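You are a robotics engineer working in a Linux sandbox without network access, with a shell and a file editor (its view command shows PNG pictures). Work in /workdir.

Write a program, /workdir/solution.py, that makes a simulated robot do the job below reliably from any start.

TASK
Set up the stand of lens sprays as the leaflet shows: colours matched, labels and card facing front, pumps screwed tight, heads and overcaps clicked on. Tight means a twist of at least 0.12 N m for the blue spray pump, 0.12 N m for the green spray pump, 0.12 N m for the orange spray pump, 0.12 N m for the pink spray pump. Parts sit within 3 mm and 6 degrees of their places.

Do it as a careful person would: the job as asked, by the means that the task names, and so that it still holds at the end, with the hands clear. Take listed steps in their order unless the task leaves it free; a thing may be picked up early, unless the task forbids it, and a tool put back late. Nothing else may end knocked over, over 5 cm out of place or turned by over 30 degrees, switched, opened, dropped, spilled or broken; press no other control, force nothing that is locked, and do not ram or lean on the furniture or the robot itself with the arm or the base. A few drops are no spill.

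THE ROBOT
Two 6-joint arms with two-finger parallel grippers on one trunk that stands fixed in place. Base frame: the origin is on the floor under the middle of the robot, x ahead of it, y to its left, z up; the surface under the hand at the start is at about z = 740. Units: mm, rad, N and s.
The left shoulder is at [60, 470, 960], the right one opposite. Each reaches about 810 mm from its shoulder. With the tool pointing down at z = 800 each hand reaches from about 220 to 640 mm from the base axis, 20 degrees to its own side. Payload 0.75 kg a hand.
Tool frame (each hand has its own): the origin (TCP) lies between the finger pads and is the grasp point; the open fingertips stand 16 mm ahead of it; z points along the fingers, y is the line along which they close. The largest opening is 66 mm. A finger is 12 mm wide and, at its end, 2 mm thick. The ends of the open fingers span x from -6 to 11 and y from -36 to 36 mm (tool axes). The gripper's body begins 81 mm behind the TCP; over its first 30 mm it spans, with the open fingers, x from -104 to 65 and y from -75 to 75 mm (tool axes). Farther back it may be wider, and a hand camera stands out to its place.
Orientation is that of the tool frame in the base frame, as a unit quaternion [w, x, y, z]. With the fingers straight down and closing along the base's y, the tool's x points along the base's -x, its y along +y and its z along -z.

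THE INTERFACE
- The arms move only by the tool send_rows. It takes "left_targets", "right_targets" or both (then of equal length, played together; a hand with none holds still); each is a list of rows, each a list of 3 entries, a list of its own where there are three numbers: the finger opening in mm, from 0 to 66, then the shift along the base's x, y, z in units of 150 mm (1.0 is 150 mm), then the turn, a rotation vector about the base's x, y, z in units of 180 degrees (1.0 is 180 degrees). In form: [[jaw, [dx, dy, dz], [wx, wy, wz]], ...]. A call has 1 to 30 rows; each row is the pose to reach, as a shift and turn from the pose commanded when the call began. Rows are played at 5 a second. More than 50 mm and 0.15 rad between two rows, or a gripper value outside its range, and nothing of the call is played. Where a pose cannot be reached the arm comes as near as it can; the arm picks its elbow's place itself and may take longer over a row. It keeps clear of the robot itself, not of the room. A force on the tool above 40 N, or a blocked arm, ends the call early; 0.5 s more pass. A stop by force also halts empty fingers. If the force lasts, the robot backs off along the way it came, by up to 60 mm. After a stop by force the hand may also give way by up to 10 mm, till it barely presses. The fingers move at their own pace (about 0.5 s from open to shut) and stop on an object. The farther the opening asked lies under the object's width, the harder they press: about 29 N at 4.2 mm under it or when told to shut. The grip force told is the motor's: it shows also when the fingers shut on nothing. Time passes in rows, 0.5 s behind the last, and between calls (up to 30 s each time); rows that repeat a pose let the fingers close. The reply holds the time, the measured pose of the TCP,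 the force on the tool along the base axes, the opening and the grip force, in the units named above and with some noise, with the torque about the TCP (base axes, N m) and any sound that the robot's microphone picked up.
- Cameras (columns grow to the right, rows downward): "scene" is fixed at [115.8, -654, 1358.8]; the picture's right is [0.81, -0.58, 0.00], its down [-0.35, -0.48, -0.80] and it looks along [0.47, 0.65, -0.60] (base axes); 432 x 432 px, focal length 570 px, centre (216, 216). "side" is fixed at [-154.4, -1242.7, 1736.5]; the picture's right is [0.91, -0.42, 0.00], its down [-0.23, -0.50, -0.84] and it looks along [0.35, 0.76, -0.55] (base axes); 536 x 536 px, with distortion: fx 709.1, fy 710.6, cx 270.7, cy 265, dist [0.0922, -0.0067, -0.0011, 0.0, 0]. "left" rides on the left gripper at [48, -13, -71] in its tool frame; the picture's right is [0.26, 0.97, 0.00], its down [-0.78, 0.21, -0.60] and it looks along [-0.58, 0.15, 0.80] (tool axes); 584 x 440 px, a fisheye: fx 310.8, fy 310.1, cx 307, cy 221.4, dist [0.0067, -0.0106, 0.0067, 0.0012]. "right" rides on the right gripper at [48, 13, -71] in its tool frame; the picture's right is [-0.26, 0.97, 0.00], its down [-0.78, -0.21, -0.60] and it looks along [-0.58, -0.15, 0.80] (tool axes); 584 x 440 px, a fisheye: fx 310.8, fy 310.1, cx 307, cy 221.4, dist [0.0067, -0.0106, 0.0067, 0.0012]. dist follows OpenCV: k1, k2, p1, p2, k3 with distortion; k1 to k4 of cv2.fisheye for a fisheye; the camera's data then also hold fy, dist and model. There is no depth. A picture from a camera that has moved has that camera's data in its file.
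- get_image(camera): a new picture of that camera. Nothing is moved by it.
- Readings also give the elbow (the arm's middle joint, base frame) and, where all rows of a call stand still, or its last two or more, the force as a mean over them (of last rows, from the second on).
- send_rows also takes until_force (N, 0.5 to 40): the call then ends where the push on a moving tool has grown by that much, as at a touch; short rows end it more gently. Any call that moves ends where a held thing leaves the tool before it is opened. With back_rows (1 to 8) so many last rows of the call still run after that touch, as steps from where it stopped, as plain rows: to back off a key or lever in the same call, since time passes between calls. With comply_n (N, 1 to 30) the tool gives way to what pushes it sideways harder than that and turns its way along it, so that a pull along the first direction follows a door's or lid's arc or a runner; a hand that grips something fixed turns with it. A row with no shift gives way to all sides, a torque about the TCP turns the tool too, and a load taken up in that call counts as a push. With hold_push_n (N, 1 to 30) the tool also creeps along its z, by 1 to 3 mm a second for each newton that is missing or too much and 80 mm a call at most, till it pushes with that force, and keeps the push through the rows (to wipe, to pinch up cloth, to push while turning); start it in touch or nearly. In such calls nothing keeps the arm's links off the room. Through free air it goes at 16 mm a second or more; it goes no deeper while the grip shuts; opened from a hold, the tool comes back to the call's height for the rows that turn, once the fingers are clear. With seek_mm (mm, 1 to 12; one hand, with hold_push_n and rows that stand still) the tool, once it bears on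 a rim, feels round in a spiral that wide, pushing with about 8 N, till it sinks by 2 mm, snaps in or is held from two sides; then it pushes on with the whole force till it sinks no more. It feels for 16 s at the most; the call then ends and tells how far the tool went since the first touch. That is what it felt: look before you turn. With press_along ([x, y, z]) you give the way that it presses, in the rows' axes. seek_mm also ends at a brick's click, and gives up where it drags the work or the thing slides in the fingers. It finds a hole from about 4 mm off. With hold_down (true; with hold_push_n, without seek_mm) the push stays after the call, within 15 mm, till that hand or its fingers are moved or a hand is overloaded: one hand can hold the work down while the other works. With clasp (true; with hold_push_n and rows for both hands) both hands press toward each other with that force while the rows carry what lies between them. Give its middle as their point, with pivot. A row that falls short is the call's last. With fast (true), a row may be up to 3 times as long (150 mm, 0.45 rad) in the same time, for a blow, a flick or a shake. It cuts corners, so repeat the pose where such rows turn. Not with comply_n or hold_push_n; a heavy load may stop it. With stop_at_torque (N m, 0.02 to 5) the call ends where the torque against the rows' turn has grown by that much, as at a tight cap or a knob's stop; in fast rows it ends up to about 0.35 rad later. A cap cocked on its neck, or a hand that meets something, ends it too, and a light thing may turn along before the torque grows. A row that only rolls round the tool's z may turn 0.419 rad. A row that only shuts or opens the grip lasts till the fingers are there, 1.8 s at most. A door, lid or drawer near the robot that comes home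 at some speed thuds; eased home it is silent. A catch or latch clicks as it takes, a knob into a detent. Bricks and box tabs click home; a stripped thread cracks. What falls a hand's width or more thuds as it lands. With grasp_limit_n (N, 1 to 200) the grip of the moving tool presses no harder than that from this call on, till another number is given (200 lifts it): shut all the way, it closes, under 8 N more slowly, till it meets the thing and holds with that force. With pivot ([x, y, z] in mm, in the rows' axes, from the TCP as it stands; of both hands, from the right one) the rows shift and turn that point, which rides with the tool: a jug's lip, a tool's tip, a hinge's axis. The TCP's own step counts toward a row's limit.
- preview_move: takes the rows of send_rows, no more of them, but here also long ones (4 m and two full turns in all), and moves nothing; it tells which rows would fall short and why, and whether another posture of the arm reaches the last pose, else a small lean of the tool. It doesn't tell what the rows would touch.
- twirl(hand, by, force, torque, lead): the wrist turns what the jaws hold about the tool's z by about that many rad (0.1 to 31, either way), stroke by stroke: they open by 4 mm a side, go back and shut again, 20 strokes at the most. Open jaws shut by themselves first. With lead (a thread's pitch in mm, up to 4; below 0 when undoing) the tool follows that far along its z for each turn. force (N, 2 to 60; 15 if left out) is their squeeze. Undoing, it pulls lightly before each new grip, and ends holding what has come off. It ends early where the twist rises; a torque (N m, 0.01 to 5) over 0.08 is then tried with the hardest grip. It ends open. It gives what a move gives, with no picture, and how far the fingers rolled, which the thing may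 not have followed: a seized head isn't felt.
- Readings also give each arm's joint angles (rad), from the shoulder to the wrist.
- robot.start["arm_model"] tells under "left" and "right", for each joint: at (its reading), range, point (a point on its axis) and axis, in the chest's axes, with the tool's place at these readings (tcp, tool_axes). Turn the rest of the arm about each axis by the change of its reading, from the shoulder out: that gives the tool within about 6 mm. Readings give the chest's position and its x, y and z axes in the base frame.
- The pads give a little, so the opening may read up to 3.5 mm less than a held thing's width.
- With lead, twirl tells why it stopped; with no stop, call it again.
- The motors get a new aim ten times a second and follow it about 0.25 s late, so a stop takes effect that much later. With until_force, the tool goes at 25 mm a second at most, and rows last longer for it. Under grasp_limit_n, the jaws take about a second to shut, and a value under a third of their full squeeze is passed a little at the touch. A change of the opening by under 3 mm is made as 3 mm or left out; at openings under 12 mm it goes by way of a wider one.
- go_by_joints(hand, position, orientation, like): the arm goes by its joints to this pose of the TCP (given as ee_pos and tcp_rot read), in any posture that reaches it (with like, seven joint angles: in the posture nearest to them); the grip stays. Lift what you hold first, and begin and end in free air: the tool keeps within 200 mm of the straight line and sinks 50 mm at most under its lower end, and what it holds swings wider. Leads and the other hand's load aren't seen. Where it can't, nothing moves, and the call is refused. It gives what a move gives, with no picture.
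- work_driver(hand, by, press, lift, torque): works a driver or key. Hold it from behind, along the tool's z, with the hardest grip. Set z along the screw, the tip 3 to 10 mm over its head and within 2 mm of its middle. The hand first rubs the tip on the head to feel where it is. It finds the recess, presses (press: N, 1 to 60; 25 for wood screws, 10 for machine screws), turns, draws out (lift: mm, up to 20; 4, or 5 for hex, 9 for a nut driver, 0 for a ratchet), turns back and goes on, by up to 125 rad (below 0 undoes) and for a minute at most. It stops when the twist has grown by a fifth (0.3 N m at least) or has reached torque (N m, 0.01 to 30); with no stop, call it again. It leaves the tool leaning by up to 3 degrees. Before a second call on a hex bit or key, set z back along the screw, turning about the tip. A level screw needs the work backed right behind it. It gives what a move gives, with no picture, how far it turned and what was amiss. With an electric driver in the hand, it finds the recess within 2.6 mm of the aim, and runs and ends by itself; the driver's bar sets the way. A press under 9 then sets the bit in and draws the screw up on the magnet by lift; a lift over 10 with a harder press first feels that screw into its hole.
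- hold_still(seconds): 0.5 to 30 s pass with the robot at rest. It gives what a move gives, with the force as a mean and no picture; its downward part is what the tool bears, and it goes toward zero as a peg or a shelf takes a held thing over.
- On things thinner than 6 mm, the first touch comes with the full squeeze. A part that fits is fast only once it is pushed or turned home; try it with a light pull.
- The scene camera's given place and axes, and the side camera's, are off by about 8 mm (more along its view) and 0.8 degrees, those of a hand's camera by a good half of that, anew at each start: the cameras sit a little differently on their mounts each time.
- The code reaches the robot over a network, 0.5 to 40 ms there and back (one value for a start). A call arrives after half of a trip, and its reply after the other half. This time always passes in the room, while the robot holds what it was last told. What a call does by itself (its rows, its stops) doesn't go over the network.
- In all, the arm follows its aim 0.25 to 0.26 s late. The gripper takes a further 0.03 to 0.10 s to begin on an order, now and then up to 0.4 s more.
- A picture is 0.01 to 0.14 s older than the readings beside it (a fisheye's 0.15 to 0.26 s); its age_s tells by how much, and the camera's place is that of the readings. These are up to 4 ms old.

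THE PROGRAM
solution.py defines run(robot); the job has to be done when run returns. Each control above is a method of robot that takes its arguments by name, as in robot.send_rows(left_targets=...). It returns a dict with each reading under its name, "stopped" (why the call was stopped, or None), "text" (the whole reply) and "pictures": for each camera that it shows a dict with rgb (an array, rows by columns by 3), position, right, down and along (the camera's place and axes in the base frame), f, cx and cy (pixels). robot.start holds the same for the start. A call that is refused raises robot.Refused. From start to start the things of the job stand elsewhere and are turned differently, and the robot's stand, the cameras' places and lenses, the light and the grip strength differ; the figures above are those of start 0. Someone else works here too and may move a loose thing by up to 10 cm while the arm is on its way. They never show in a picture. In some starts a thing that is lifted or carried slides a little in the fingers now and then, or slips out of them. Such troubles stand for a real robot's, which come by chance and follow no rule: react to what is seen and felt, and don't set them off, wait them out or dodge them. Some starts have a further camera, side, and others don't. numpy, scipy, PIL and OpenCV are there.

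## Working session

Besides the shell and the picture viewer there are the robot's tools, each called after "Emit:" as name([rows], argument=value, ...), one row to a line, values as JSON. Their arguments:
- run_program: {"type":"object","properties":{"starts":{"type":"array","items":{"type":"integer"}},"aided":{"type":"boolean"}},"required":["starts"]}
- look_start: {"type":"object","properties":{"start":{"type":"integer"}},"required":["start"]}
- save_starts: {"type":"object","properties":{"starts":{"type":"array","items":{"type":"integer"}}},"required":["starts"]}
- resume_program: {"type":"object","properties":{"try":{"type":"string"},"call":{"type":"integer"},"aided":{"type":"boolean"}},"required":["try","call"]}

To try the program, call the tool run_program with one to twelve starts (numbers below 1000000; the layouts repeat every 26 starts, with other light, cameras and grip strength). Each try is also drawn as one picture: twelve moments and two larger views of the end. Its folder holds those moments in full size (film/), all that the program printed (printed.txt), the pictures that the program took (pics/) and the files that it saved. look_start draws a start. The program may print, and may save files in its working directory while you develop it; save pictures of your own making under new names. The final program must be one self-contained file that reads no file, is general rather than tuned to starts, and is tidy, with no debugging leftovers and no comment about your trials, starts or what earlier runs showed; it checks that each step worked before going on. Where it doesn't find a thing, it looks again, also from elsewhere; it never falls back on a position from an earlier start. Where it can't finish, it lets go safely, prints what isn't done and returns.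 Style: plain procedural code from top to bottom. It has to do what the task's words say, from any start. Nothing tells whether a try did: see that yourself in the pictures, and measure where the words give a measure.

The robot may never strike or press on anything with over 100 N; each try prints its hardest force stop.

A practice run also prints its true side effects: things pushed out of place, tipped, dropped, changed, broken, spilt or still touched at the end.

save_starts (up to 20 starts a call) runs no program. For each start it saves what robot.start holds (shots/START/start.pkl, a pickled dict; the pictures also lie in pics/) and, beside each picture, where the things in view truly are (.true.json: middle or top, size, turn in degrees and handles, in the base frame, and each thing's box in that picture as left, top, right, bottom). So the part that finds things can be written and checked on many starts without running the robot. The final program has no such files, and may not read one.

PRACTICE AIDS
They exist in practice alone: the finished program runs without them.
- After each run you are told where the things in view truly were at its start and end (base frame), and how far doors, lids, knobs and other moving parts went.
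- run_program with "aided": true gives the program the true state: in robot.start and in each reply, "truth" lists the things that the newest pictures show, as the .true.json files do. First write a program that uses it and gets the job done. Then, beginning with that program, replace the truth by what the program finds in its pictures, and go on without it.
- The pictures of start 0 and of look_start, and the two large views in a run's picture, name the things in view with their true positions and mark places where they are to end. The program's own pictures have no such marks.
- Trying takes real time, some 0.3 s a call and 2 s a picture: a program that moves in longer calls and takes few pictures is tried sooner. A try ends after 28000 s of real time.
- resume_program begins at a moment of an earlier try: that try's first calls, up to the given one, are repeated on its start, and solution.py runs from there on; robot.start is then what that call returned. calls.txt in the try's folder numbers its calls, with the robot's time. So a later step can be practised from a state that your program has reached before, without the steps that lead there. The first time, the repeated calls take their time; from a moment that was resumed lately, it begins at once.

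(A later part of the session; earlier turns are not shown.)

```bash
cd /workdir && wc -l src/*.py && cat src/a_arm.py src/b_move.py
```

```text
   139 src/a_arm.py
   216 src/b_move.py
   175 src/c_cam.py
   127 src/d_shape.py
   151 src/e_see.py
   153 src/f_plan.py
   139 src/g_grasp.py
   311 src/h_find.py
   348 src/i_ops.py
   298 src/j_job.py
    48 src/k_run.py
  2105 total
"""Sets up the stand of lens sprays: bottles, pumps, heads, overcaps and header card."""
import cv2
import numpy as np
from scipy import sparse
from scipy.sparse.csgraph import connected_components
from scipy.spatial import ConvexHull
from scipy.spatial.transform import Rotation

# ---------------------------------------------------------------- frames and arm geometry
# A pose is a 4 x 4 matrix in the base frame; lengths are in mm, angles in rad.

HANDS = ("left", "right")
SIDE = {"left": -1.0, "right": 1.0}
OTHER = {"left": "right", "right": "left"}
UPPER_ARM, FOREARM, TOOL_LENGTH, ELBOW_BEND = 305.85, 300.0, 199.7, 0.196
TOOL_AXES = np.array([[0.0, 0, 1], [0, 1, 0], [-1, 0, 0]])
# the joint angles that moves are planned in, and the wider stops that the motors' aim is kept in
JOINT_LOW = np.array([-1.2, -1.0, 0.44, -2.0, 0.25, -2.9])
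JOINT_HIGH = np.array([2.6, 1.2, 2.75, 2.0, 2.1, 2.9])
JOINT_STOPS = np.array([[-2.9, -1.7, 0.3, -2.9, -1.7, -2.95], [2.9, 1.218, 3.0, 2.9, 2.17, 2.95]])
UP = np.array([0.0, 0, 1])
DEG = np.pi / 180

STATE = {}


class Failed(Exception):
    """A step could not be done."""


def turn(axis, angle):
    """Rotation matrices about the x (0), y (1) or z (2) axis."""
    angle = np.asarray(angle, float)
    i, j = (axis + 1) % 3, (axis + 2) % 3
    rot = np.zeros(angle.shape + (3, 3))
    rot[..., axis, axis] = 1
    rot[..., i, i] = rot[..., j, j] = np.cos(angle)
    rot[..., j, i] = np.sin(angle)
    rot[..., i, j] = -np.sin(angle)
    return rot


def pose(place=(0, 0, 0), rot=np.eye(3)):
    place = np.asarray(place, float)
    frame = np.zeros(np.broadcast_shapes(place.shape[:-1], rot.shape[:-2]) + (4, 4))
    frame[..., :3, :3], frame[..., :3, 3], frame[..., 3, 3] = rot, place, 1
    return frame


def inverse(frame):
    return np.linalg.inv(frame)


def moved(frame, shift):
    return pose(frame[..., :3, 3] + shift, frame[..., :3, :3])


def apply(frame, points):
    return np.asarray(points, float) @ frame[..., :3, :3].swapaxes(-1, -2) + (
        frame[..., None, :3, 3] if np.ndim(points) > 1 else frame[..., :3, 3])


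def rotvec(rot):
    return Rotation.from_matrix(rot).as_rotvec()


def spin(vector):
    return Rotation.from_rotvec(vector).as_matrix()


def norm(vectors):
    return np.linalg.norm(vectors, axis=-1)


def unit(vectors):
    return vectors / (norm(vectors)[..., None] + 1e-12)


def wrap(angle):
    return (angle + np.pi) % (2 * np.pi) - np.pi


def aimed(heading, pitch, roll=0.0):
    """Tool axes with the fingers pointing along a heading and pitched down."""
    return turn(2, heading) @ turn(1, pitch) @ turn(0, roll) @ TOOL_AXES


def shoulder(hand):
    return np.array([60.0, -470 * SIDE[hand], 960])


def linkage(hand, q):
    """Tool pose, joint places and joint axes for one or many sets of six joint angles."""
    side, q = SIDE[hand], np.moveaxis(np.asarray(q, float), -1, 0)
    waist = turn(2, side * q[0])
    base = shoulder(hand) + 0 * waist[..., 2]
    elbow = base + (waist @ turn(1, q[1] + ELBOW_BEND))[..., 2] * UPPER_ARM
    fore = waist @ turn(1, q[1] + q[2] - np.pi / 2)
    wrist = elbow + fore[..., 0] * FOREARM
    bent = fore @ turn(0, side * q[3]) @ turn(1, q[4])
    tool = pose(wrist + bent[..., 0] * TOOL_LENGTH, bent @ turn(0, side * q[5]) @ TOOL_AXES)
    places = np.stack([base, base, elbow, wrist, wrist, wrist], -2)
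    axes = np.stack([side * waist[..., 2], waist[..., 1], waist[..., 1],
                     side * fore[..., 0], bent[..., 1], side * bent[..., 0]], -2)
    return tool, places, axes


def forward(hand, q):
    return linkage(hand, q)[0]


def jacobian(hand, q, point):
    """Shift of a point on the tool and turn of the tool for each joint's turn."""
    _, places, axes = linkage(hand, q)
    return np.vstack([np.cross(axes, point - places).T, axes.T])


def solve_joints(hand, tool):
    """Joint angles for one or many tool poses; a pose out of reach gives a straight elbow."""
    side, rot = SIDE[hand], tool[..., :3, :3]
    wrist = tool[..., :3, 3] - rot[..., 2] * TOOL_LENGTH - shoulder(hand)
    cosine = (norm(wrist) ** 2 - UPPER_ARM ** 2 - FOREARM ** 2) / (2 * UPPER_ARM * FOREARM)
    bend = np.arccos(np.clip(cosine, -1, 1))
    waist = np.arctan2(wrist[..., 1], wrist[..., 0])
    lean = np.arctan2(norm(wrist[..., :2]), wrist[..., 2]) - np.arctan2(
        FOREARM * np.sin(bend), UPPER_ARM + FOREARM * np.cos(bend))
    rest = (turn(2, waist) @ turn(1, lean + bend - np.pi / 2)).swapaxes(-1, -2) @ rot @ TOOL_AXES.T
    return np.stack([side * waist, lean - ELBOW_BEND, bend + ELBOW_BEND,
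                     side * np.arctan2(rest[..., 1, 0], -rest[..., 2, 0]),
                     np.arccos(np.clip(rest[..., 0, 0], -1, 1)),
                     side * np.arctan2(rest[..., 0, 1], rest[..., 0, 2])], -1)


def joint_room(hand, tool):
    """How far the joint nearest to its limit is from it (below 0: out of reach)."""
    q = solve_joints(hand, tool) - STATE["offset"][hand]
    return np.minimum(q - JOINT_LOW, JOINT_HIGH - q).min(-1)


# ---------------------------------------------------------------- moving the soft arms
# Joint angles here are true ones: the reading plus the calibrated offset. The motors' aim
# lies beyond them by the sag under gravity, the friction and a bias that is learnt on the way.

FRICTION = np.array([0.0012, 0.012, 0.005, 0.0035, 0.005, 0.003])
STIFFNESS = np.array([400.0, 250, 220, 150, 100, 20]) * 1000


def call(name, **arguments):
    try:
        reply = getattr(STATE["robot"], name)(**arguments)
    except STATE["robot"].Refused as refusal:
        raise Failed(f"{name} was refused: {refusal}")
    if "left_ee_pos" in reply:
        STATE["reading"] = reply
    STATE["snaps"] += "heard: snap" in reply["text"]
    return reply


def read_arm(hand, reading):
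    """Joint angles and tool pose as the motors report them."""
    q = np.array(reading[hand + "_joint angles"], float)[[0, 1, 3, 4, 5, 6]]
    return q, pose(reading[hand + "_ee_pos"], forward(hand, q)[:3, :3])


def joints(hand):
    return read_arm(hand, STATE["reading"])[0] + STATE["offset"][hand]


def tool_pose(hand, reading=None):
    q, tool = read_arm(hand, reading or STATE["reading"])
    return moved(forward(hand, q + STATE["offset"][hand]), tool[:3, 3] - forward(hand, q)[:3, 3])


def opening(hand):
    return STATE["reading"][hand + "_grip_width"]


def sag(hand, q):
    tool, _, axes = linkage(hand, q)
    lever = axes @ np.cross(tool[:3, 2], -UP)
    fore = np.cos(q[1] + q[2] - np.pi / 2)
    return np.array([0, 16 * (np.sin(q[1] + ELBOW_BEND) + 0.6 * fore + 0.15 * lever[1]),
                     7 * (fore + 0.25 * lever[2]), 10 * lever[3], 6 * lever[4], 0]) / 1000


def play(hand, aims, jaw=None, pace=30.0, rest=0, **options):
    """Takes the motors' aim through joint angles, at so many mm a row."""
    if jaw is not None:
        STATE["jaw"][hand] = float(np.clip(jaw, 0, 66))
    path = [STATE["aim"][hand]]
    for aim in np.clip(np.reshape(aims, (-1, 6)), *JOINT_STOPS):
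        line = np.linspace(path[-1], aim, 9)
        tools = forward(hand, line)
        turns = norm(rotvec(tools[1:, :3, :3] @ tools[:-1, :3, :3].swapaxes(1, 2)))
        rows = max(8 * norm(np.diff(tools[:, :3, 3], axis=0)).max() / pace, 8 * turns.max() / 0.12,
                   np.abs(aim - path[-1]).max() / 0.15, 1)
        path += list(np.linspace(path[-1], aim, int(np.ceil(rows)) + 1)[1:])
    path = path[1:] + [path[-1]] * rest
    for part in np.array_split(np.array(path), (len(path) + 23) // 24):
        begin, tools = forward(hand, STATE["aim"][hand]), forward(hand, part)
        shifts = (tools[:, :3, 3] - begin[:3, 3]) / 150
        turns = rotvec(tools[:, :3, :3] @ begin[:3, :3].T) / np.pi
        rows = [[STATE["jaw"][hand], s.tolist(), t.tolist()] for s, t in zip(shifts, turns)]
        reply = call("send_rows", **{hand + "_targets": rows}, **options)
        if reply["stopped"] or "out of reach" in reply["text"]:
            resume(hand)
            raise Failed(f"the {hand} arm was stopped: {reply['stopped'] or 'out of reach'}")
        STATE["aim"][hand] = part[-1]


def resume(hand):
    """Gives the motors a known aim, at the place where the arm is."""
    q = joints(hand)
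    STATE["aim"][hand], STATE["drag"][hand], STATE["known"][hand] = q - STATE["offset"][hand], np.zeros(6), False
    aim = np.clip(STATE["aim"][hand] - sag(hand, q) + STATE["bias"][hand], *JOINT_STOPS)
    tool = forward(hand, aim)
    call("go_by_joints", hand=hand, position=tool[:3, 3].tolist(),
         orientation=np.roll(Rotation.from_matrix(tool[:3, :3]).as_quat(), 1).tolist(),
         like=np.insert(aim, 2, 0).tolist())
    STATE["aim"][hand], STATE["known"][hand] = aim, True


def drive(hand, path, force=None, point=None, **options):
    """Goes through true joint angles; with a force, the arm leans on a point with it."""
    aims, last, drag = [], joints(hand), STATE["drag"][hand]
    for q in path:
        drag = np.where(np.abs(q - last) > 0.0012, np.sign(q - last), drag)
        aim = q - STATE["offset"][hand] - sag(hand, q) + FRICTION * drag + STATE["bias"][hand]
        if force is not None:
            aim = aim + jacobian(hand, q, point)[:3].T @ force / STIFFNESS
        aims.append(aim)
        last = q
    STATE["drag"][hand] = drag
    play(hand, aims, **options)


def learn_bias(hand):
    """After a move in free air: what the aim holds beyond sag and friction."""
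    q = joints(hand)
    bias = STATE["aim"][hand] - q + STATE["offset"][hand] + sag(hand, q) - FRICTION * STATE["drag"][hand]
    STATE["bias"][hand] = np.clip(bias, -0.035, 0.035)


def line_to(hand, goal, step=12.0):
    """Joint angles along the straight way to a tool pose."""
    begin = tool_pose(hand)
    shift, twist = goal[:3, 3] - begin[:3, 3], rotvec(goal[:3, :3] @ begin[:3, :3].T)
    share = np.linspace(0, 1, int(max(norm(shift) / step, norm(twist) / 0.1)) + 2)[1:, None]
    tools = pose(begin[:3, 3] + share * shift, spin(share * twist) @ begin[:3, :3])
    path = np.clip(solve_joints(hand, tools), *(JOINT_STOPS + STATE["offset"][hand]))
    if norm((forward(hand, path) - tools)[:, :3, 3]).max() > 15 or path[:, 4].min() < 0.05:
        raise Failed(f"the {hand} arm cannot reach along its way")
    return path


def slide(hand, goal, step=12.0, **options):
    drive(hand, line_to(hand, goal, step), **options)
    learn_bias(hand)


def miss_at(hand, goal, spot, height=None):
    """How far a spot of the tool, and the tool's turn, are off a goal once the shoulder has swung it to a height."""
    tool = tool_pose(hand)
    miss = np.r_[apply(tool, spot) - apply(goal, spot), rotvec(tool[:3, :3] @ goal[:3, :3].T)]
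    swing = jacobian(hand, joints(hand), apply(tool, spot))[:, 1]
    return miss if height is None else miss + swing * (height - miss[2]) / swing[2]


def steer(hand, spot, miss, drop, follow):
    """One small step: the shoulder drops, the other joints follow by their own measure, the light ones undo a miss."""
    slopes, light = jacobian(hand, joints(hand), apply(tool_pose(hand), spot)), [0, 3, 4, 5]
    weight, change = np.r_[3, 3, 0.5, np.full(3, 70.0)], np.zeros(6)
    part = slopes[:, light] * weight[:, None]
    change[light] = -np.linalg.solve(part.T @ part + 150 * np.eye(4), part.T @ (miss * weight * (1, 1, 0, 1, 1, 1)))
    whole = slopes * np.repeat([1, 300], 3)[:, None]
    plumb = np.linalg.solve(whole.T @ whole + np.diag([0, 0, 2500, 0, 0, 0]), -whole[2])
    change += plumb * follow
    change[1] -= (drop + follow * slopes[2] @ plumb) / slopes[2, 1]
    drag = np.where(np.abs(change) > (0.0003, np.inf, np.inf, 0.0008, 0.0008, 0.003), np.sign(change), STATE["drag"][hand])
    drag[1] = 1 if drop else drag[1]
    aim = STATE["aim"][hand] + change + 0.7 * FRICTION * (drag - STATE["drag"][hand])
    STEERS.append([hand, change, STATE["drag"][hand], drag, aim - STATE["aim"][hand], joints(hand), tool_pose(hand)])
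    STATE["drag"][hand] = drag
    play(hand, [aim], pace=4)
    STEERS[-1] += [joints(hand), tool_pose(hand)]


def descend(hand, goal, spot, entry=0.0, lowest=0.0, step=4.0, within=0.45):
    """Lowers a spot of the tool along the plumb line through its goal, steering it to the entry.

    It bears on something when it lags more than the sticky shoulder usually makes it.
    Returns the height over the goal at which it ends.
    """
    lag, usual, waited, snaps, hover = 0.0, None, 0, STATE["snaps"], max(entry + 2, lowest)
    level = height = miss_at(hand, goal, spot)[2]
    trace = []
    for _ in range(60):
        near, guided = entry - 1.5 < height < entry + 5, height < entry - 0.5
        miss = miss_at(hand, goal, spot, entry if near else level)
        astray = not guided and norm(miss[:2]) > within
        wait = astray and height < hover + 1.5 and waited < 7
        bears = lag - (4.0 if usual is None else usual) > (4.5 if height < entry + 2 else 15)
        if bears or STATE["snaps"] > snaps or (height < lowest + 0.8 and not wait):
            break
        drop = 0 if wait else min(step, height - (hover if height > hover + 1.5 else lowest))
        follow, level = (0, entry) if near else (level - height + drop / 2, height - drop / 2)
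        steer(hand, spot, 0.8 * miss * astray, drop, follow)
        sunk = height - miss_at(hand, goal, spot)[2]
        if drop and sunk > max(0.4 * drop, 0.9):
            usual = max(lag, lag + drop - sunk, -np.inf if usual is None else usual)
        lag, waited, height = lag + (drop - sunk) * (drop > 0), waited + wait, height - sunk
        trace.append("(%.1f)%.1f/%.1f" % (norm(miss[:2]), drop, sunk))
    note("    desc", " ".join(trace), miss[:2], round(height, 1), "STOP" * bool(bears))
    return height


def rub(hand, goal, spot):
    """Moves a spot that bears on a rim round its goal in a growing spiral, till it sinks."""
    height = miss_at(hand, goal, spot)[2]
    trace = []
    for step in range(24):
        aside = turn(2, step * 50 * DEG)[:, 0] * (0.8 + 0.12 * step)
        steer(hand, spot, 0.8 * miss_at(hand, moved(goal, aside), spot), 0.2, 0)
        trace.append("%.1f,%.1f,%.1f" % tuple(miss_at(hand, goal, spot)[:3]))
        if miss_at(hand, goal, spot)[2] < height - 1.5:
            break
    note("    RUB", step, round(height, 1), " ".join(trace), STATE["reading"][hand + "_wrist_force"])


def lift(hand, height):
    """Draws the hand straight up; no joint is sent on ahead of those that stick."""
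    begin = tool_pose(hand)
    drive(hand, line_to(hand, moved(begin, 4 * UP)), pace=4)
    for _ in range(int(height / 5) + 7):
        risen = (tool_pose(hand) - begin)[2, 3]
        note("   lift", (tool_pose(hand) - begin)[:3, 3], rotvec(tool_pose(hand)[:3, :3] @ begin[:3, :3].T) / DEG)
        if risen > height - 3:
            return learn_bias(hand)
        play(hand, [STATE["aim"][hand] + 0.85 * (solve_joints(hand, moved(begin, (risen + 7) * UP)) - joints(hand))], pace=4)
    raise Failed(f"the {hand} hand's load is stuck")


def set_jaw(hand, jaw, **options):
    play(hand, [], jaw=jaw, rest=3, **options)


def take_over(robot):
    STATE.update(robot=robot, reading=robot.start, things={}, lens={}, known={}, snaps=0)
    for name in ("offset", "mount", "aim", "drag", "bias"):
        STATE[name] = {hand: np.zeros(6) for hand in HANDS}
    STATE["jaw"] = {hand: 66.0 for hand in HANDS}
    for hand in HANDS:
        resume(hand)
```

```bash
cd /workdir && cat src/c_cam.py src/d_shape.py
```

```text
# ---------------------------------------------------------------- cameras

def make_view(hand, picture, reading):
    """A hand camera's picture together with the arm's readings at that moment."""
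    q, tool = read_arm(hand, reading)
    left, _, right = np.linalg.svd(np.array([picture["right"], picture["down"], picture["along"]]).T)
    view = {"hand": hand, "rgb": np.asarray(picture["rgb"], np.uint8), "q": q,
            "slip": tool[:3, 3] - forward(hand, q)[:3, 3],
            "mount": inverse(tool) @ pose(picture["position"], left @ right),
            "focal": np.array([picture["f"], picture["fy"]]),
            "middle": np.array([picture["cx"], picture["cy"]]), "dist": np.asarray(picture["dist"]),
            "hands": {h: (tool_pose(h, reading), reading[h + "_grip_width"]) for h in HANDS}}
    place_view(view, STATE["offset"][hand], STATE["mount"][hand])
    return view


def camera_pose(view, offset, mount):
    tool = moved(forward(view["hand"], view["q"] + offset), view["slip"])
    return tool, tool @ pose(view["mount"][:3, 3] + mount[:3], spin(mount[3:]) @ view["mount"][:3, :3])


def place_view(view, offset, mount):
    tool, view["eye"] = camera_pose(view, offset, mount)
    view["hands"][view["hand"]] = (tool, view["hands"][view["hand"]][1])


def look(hand):
    picture = call("get_image", camera=hand)["pictures"][hand]
    return make_view(hand, picture, STATE["reading"])


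def bent_angle(view, angle):
    k = view["dist"]
    return 1 + angle ** 2 * (k[0] + angle ** 2 * (k[1] + angle ** 2 * (k[2] + angle ** 2 * k[3])))


def project(view, points):
    """Pixels of points of the base frame."""
    local = (points - view["eye"][:3, 3]) @ view["eye"][:3, :3]
    angle = np.minimum(np.arctan2(norm(local[..., :2]), local[..., 2]), 1.5)
    return view["middle"] + view["focal"] * unit(local[..., :2]) * (angle * bent_angle(view, angle))[..., None]


def local_rays(view, pixels):
    flat = (np.asarray(pixels, float) - view["middle"]) / view["focal"]
    angle = norm(flat)
    for _ in range(5):
        angle = norm(flat) / bent_angle(view, angle)
    return np.concatenate([unit(flat) * np.sin(angle)[..., None], np.cos(angle)[..., None]], -1)


def rays(view, pixels):
    return local_rays(view, pixels) @ view["eye"][:3, :3].T


def on_level(view, pixels, height):
    """Where the rays through pixels meet a level plane."""
    ray, eye = rays(view, pixels), view["eye"][:3, 3]
    return eye + ray * ((height - eye[2]) / np.minimum(ray[..., 2], -1e-3))[..., None]


def in_picture(view, pixels, margin=2):
    rows, columns = view["rgb"].shape[:2]
    return ((pixels >= margin) & (pixels <= (columns - 1 - margin, rows - 1 - margin))).all(-1) & (
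        norm((pixels - view["middle"]) / view["focal"]) < 1.05)


def sample(image, pixels):
    """Interpolated values of an image at pixels."""
    flat = np.asarray(pixels, np.float32).reshape(-1, 2)
    padded = np.resize(flat, (len(flat) // 1000 + 1, 1000, 2))
    values = cv2.remap(image, padded, None, cv2.INTER_LINEAR)
    return values.reshape((-1,) + image.shape[2:])[:len(flat)].reshape(np.shape(pixels)[:-1] + image.shape[2:])


# ---------------------------------------------------------------- self-calibration
# The readings are off by an angle at each joint, and each camera sits a little askew.
# Both are found by bundle adjustment over picture features seen from many postures.

def feature_tracks(views):
    """For features seen in three pictures or more: picture number, feature number and ray."""
    sift = cv2.SIFT_create(nfeatures=1200, contrastThreshold=0.015)
    pixels, marks = [], []
    for view in views:
        points, described = sift.detectAndCompute(cv2.cvtColor(view["rgb"], cv2.COLOR_RGB2GRAY), None)
        pixels.append(np.array([point.pt for point in points]) - 0.25)
        marks.append(np.sqrt(described / described.sum(1, keepdims=True)))
    first = np.cumsum([0] + [len(p) for p in pixels])
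    world = [rays(view, p) for view, p in zip(views, pixels)]
    links = []
    for i in range(len(views)):
        for j in range(i):
            gap = np.sqrt(np.maximum(2 - 2 * marks[i] @ marks[j].T, 0))
            b, two = gap.argmin(1), np.partition(gap, 1, axis=1)
            a = np.nonzero((two[:, 0] < 0.72 * two[:, 1]) & (gap.argmin(0)[b] == np.arange(len(b))))[0]
            b = b[a]
            base = unit(views[i]["eye"][:3, 3] - views[j]["eye"][:3, 3])
            across = np.abs((unit(np.cross(base, world[i][a])) * world[j][b]).sum(1))
            keep = (across < 0.1) & (norm(pixels[i][a] - pixels[j][b]) > 4)
            if keep.sum() >= 10:
                links.append(np.c_[a + first[i], b + first[j]][keep])
    if not links:
        raise Failed("the pictures have too little in common to calibrate the arms")
    links = np.vstack(links)
    graph = sparse.coo_matrix((np.ones(len(links)), links.T), shape=(first[-1],) * 2)
    track = connected_components(graph, directed=False)[1]
    shot = np.repeat(np.arange(len(views)), np.diff(first))
    counts = np.zeros((track.max() + 1, len(views)), int)
    np.add.at(counts, (track, shot), 1)
    keep = ((counts.sum(1) >= 3) & (counts.max(1) == 1))[track]
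    seen = np.vstack([local_rays(view, p) for view, p in zip(views, pixels)])
    return shot[keep], np.unique(track[keep], return_inverse=True)[1], seen[keep]


def calibrate(views):
    """Finds joint offsets and camera mounts; returns the features' places in the base frame."""
    shot, track, seen = feature_tracks(views)
    count, total = len(views), track.max() + 1
    spread = np.r_[np.tile([.015, .008, .008, .04, .025, .03, .25, .25, .25, .002, .002, .003], 2),
                   np.tile([.25, .25, .25, .0008, .0008, .0008], count)]
    unknown = np.zeros(len(spread))

    def eye(number, values):
        own = values[12 * HANDS.index(views[number]["hand"]):][:12]
        frame = camera_pose(views[number], own[:6], STATE["mount"][views[number]["hand"]] + own[6:])[1]
        wobble = values[24 + 6 * number:][:6]
        return pose(frame[:3, 3] + wobble[:3], spin(wobble[3:]) @ frame[:3, :3])

    for step in range(22):
        eyes = np.array([eye(i, unknown) for i in range(count)])
        chain = np.zeros((6 * count, len(unknown)))
        chain[:, 24:] = np.eye(6 * count)
        for i in range(count):
            for k in 12 * HANDS.index(views[i]["hand"]) + np.arange(12):
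                nudged = eye(i, unknown + 1e-5 * (np.arange(len(unknown)) == k))
                chain[6 * i:6 * i + 6, k] = np.r_[nudged[:3, 3] - eyes[i, :3, 3],
                                                  rotvec(nudged[:3, :3] @ eyes[i, :3, :3].T)] / 1e-5
        origin, ray = eyes[shot, :3, 3], np.einsum("nij,nj->ni", eyes[shot, :3, :3], seen)
        across = np.eye(3) - ray[:, :, None] * ray[:, None]
        scale, weight = max(0.05 * 0.75 ** step, 0.0015), np.ones(len(shot))
        for _ in range(4):
            hold, pull = np.zeros((total, 3, 3)) + 1e-12 * np.eye(3), np.zeros((total, 3))
            np.add.at(hold, track, across * weight[:, None, None])
            np.add.at(pull, track, np.einsum("nij,nj->ni", across, origin) * weight[:, None])
            points = np.linalg.solve(hold, pull[..., None])[..., 0]
            far, miss = norm(points[track] - origin), unit(points[track] - origin) - ray
            trust = (far > 80) / (1 + (norm(miss) / scale) ** 2) ** 2
            weight = trust / (far + 1) ** 2 + 1e-12
        root = np.sqrt(trust)[:, None, None] / max(scale, 0.002)
        by_point = across / (far[:, None, None] + 1) * root
        by_eye = np.concatenate([-by_point, -np.cross(ray[:, None], np.eye(3)) * root], 2)
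        lines = np.arange(len(shot) + 1)
        of_eye = sparse.bsr_matrix((by_eye, shot, lines), shape=(3 * len(shot), 6 * count)).tocsr()
        of_point = sparse.bsr_matrix((by_point, track, lines), shape=(3 * len(shot), 3 * total)).tocsr()
        blocks = np.zeros((total, 3, 3)) + 1e-6 * np.eye(3)
        np.add.at(blocks, track, by_point.swapaxes(1, 2) @ by_point)
        loose = sparse.bsr_matrix((np.linalg.inv(blocks), np.arange(total), np.arange(total + 1))).tocsr()
        mixed, error = of_eye.T @ of_point, (miss * root[:, 0]).ravel()
        normal = chain.T @ (of_eye.T @ of_eye - mixed @ loose @ mixed.T).toarray() @ chain
        slope = chain.T @ (of_eye.T @ error - mixed @ (loose @ (of_point.T @ error)))
        unknown -= np.linalg.solve(normal + np.diag(spread ** -2.0), slope + unknown / spread ** 2)
    good = norm(miss) < 0.004
    for number, hand in enumerate(HANDS):
        if good[np.array([view["hand"] == hand for view in views])[shot]].sum() < 200:
            raise Failed(f"the {hand} arm could not be calibrated")
    eyes = [eye(number, unknown) for number in range(count)]
    for number, hand in enumerate(HANDS):
        STATE["offset"][hand] = unknown[12 * number:][:6]
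        STATE["mount"][hand] = STATE["mount"][hand] + unknown[12 * number + 6:][:6]
    for view, frame in zip(views, eyes):
        place_view(view, STATE["offset"][view["hand"]], STATE["mount"][view["hand"]])
        view["eye"] = frame
    return points[np.bincount(track, good) >= 3]


# ---------------------------------------------------------------- shapes
# A thing is a dict with its kind, its colour and its pose: in the base frame, or in the tool
# frame of the hand that holds it. Its own z points up and its front faces its own -x.

COLOURS = ("blue", "green", "orange", "pink")
FIXED = ("mat", "stand", "holder", "fixtures")
POCKETS = {colour: np.array([-14.5, 90 - 60 * k, 10]) for k, colour in enumerate(COLOURS)}
SLOT, GROOVE = np.array([30.5, 0, 10]), np.array([120.0, 160, 0])


def solid(corners, paint=None, rounding=0.0):
    """A convex solid: corners, face planes, and points on its edges with both faces' normals."""
    corners = np.asarray(corners, float)
    hull, edges = ConvexHull(corners), []
    normals = hull.equations[:, :3]
    for face, neighbours in enumerate(hull.neighbors):
        for k, other in enumerate(neighbours):
            if other > face and normals[face] @ normals[other] < 0.9999:
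                a, b = corners[np.delete(hull.simplices[face], k)]
                count = int(np.ceil(norm(b - a) ** 0.75 / 1.6))
                edges += [[a + (b - a) * (i + 0.5) / count, unit(b - a), normals[face], normals[other]]
                          for i in range(count)]
    middle = (corners.min(0) + corners.max(0)) / 2
    return {"corners": corners, "planes": np.unique(hull.equations.round(4), axis=0), "paint": paint, "rounding": rounding,
            "edges": np.array(edges), "middle": middle, "radius": norm(corners - middle).max()}


def block(half_x, half_y, low, high, corner=0.0, paint=None, rounding=0.0, at=(0, 0)):
    """An upright prism with rounded corners: one radius, or one for each corner."""
    angles = (np.arange(24) + 0.5) * 15 * DEG
    ring, corner = np.c_[np.cos(angles), np.sin(angles)], np.repeat(np.broadcast_to(corner, 4), 6)[:, None]
    ring = np.sign(ring) * ((half_x, half_y) - corner) + ring * corner * 1.004 + at
    return solid([[x, y, z] for x, y in np.unique(ring, axis=0) for z in (low, high)], paint, rounding)


def rod(radius, low, high, paint=None, rounding=0.0):
    return block(radius, radius, low, high, radius, paint, rounding)


def finger(side, stations):
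    return solid([[x, PAD[1] + side * y, z] for z, x0, x1, y0, y1 in stations for x in (x0, x1) for y in (y0, y1)])


PAD = np.array([2.7, 0.7, 0])
FINGER = np.array([[16, -2.1, 7.6, 0, 2.65], [-20, -14.9, 15.1, 3.55, 17.4], [-36, -22, 18.5, 5, 24],
                   [-47, -27, 26, 6, 28], [-80, -24, 22, 7, 28]])
SHAPES = {
    "bottle": [block(16.7, 16.7, 0, 62, 3.8, "own"), rod(8.2, 58, 74, "own")],
    "pump": [rod(12.55, 0, 14.8, "own", 1.6), rod(8.95, 10, 20.1, "own", 1.8), rod(1.95, 20.1, 29.9, "white", 1.7),
             rod(1.5, -50, 3, "white")],
    "head": [block(6.65, 6.65, 0, 14.1, (3.2, 3.2, 6.65, 6.65), "own"),
             solid(rod(2.15, 6.4, 6.8)["corners"] @ turn(1, np.pi / 2) + 9.5 * UP, "white")],
    "cap": [rod(11, 0, 26.8, "own")],
    "card": [block(1.5, 110, 0, 170)] + [block(0.1, 24.4, 24, 117.3, 0, colour, at=(-1.6, 53.75 * (1.5 - k)))
                                         for k, colour in enumerate(COLOURS)],
    "stand": [block(44.8, 134.9, 0, 30, 6, "dark"), block(1.9, 110.5, 28.4, 28.5, 0, "shade", at=SLOT[:2])] + [
        block(17.4, 17.4, 28.4, 28.5, 0, "shade", at=place[:2]) for place in POCKETS.values()],
    "holder": [block(14.8, 122, 0, 18, at=GROOVE[:2]), block(1.85, 110.3, 17.9, 18, 0, "shade", at=GROOVE[:2])],
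    "fixtures": [block(20, 120, 0, 56, at=(117, -168)), block(30, 400, -10, 290, at=(185, -335)),
                 block(170, 150, -10, 60, at=(-25, -480)), block(20, 900, -10, 600, at=(305, 0))],
    "mat": [block(171, 295, -9, 0, at=(-24, 0)), block(600, 900, -30, -9)],
}
FINGERS = {side: [finger(side, FINGER[:3]), finger(side, FINGER[2:])] for side in (-1, 1)}


def place_of(thing, view=None):
    """A thing's pose in the base frame, now or when a picture was taken."""
    if not thing.get("hand"):
        return thing["pose"]
    return (view["hands"][thing["hand"]][0] if view else tool_pose(thing["hand"])) @ thing["pose"]


def riders(base):
    """The things that sit on a base, and those that sit on them."""
    seated = [thing for thing in STATE["things"].values() if thing.get("base") is base]
    return seated + [top for thing in seated for top in riders(thing)]


def put(thing, frame):
    """Gives a thing a new pose; its riders go along."""
    change = frame @ inverse(thing["pose"])
    for rider in riders(thing):
        rider["pose"] = change @ rider["pose"]
    thing["pose"] = frame


def paint_of(thing, part):
    return thing["colour"] if part["paint"] == "own" else part["paint"]


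def crossing(part, frame, eye, points, grow):
    """Where lines from an eye (0) through points (1) enter a solid; infinite if they miss it."""
    back = inverse(frame)
    start, way = apply(back, eye), (points - eye) @ back[:3, :3].T
    if norm(np.cross(part["middle"] - start, unit(way))).min() > part["radius"] + grow:
        return np.full(len(points), np.inf)
    gap, speed = part["planes"] @ np.append(start, 1) - grow, way @ part["planes"][:, :3].T + 1e-9
    enter = np.where(speed < 0, -gap / speed, 0).max(1)
    return np.where(enter < np.where(speed > 0, -gap / speed, np.inf).min(1), enter, np.inf)


def among(item, items):
    return any(item is other for other in items)


def in_sight(view, points, things=(), part=None, paint=None):
    """Which points neither fingers nor things hide; the given things, or this part of them, don't count.

    With a paint, things of that paint also hide the points that lie before them.
    """
    eye, clear = view["eye"][:3, 3], np.ones(len(points), bool)
    if not len(points):
        return clear
    reached = 1 - 1.5 / norm(points - eye)
    for tool, jaw in view["hands"].values():
        for side, pieces in FINGERS.items():
            for piece in pieces:
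                clear &= crossing(piece, tool @ pose((0, side * jaw / 2, 0)), eye, points, 1.0) > 1
    for other in STATE["things"].values():
        for piece in SHAPES[other["kind"]] if other["kind"] != "mat" else ():
            if piece["paint"] == "shade":
                continue
            if not among(other, things) or (part is not None and piece is not part):
                alike = paint is not None and paint_of(other, piece) == paint
                enter = crossing(piece, place_of(other, view), eye, points, 3.0 if alike else 0.4)
                clear &= np.isinf(enter) if alike else enter > reached
    return clear
```

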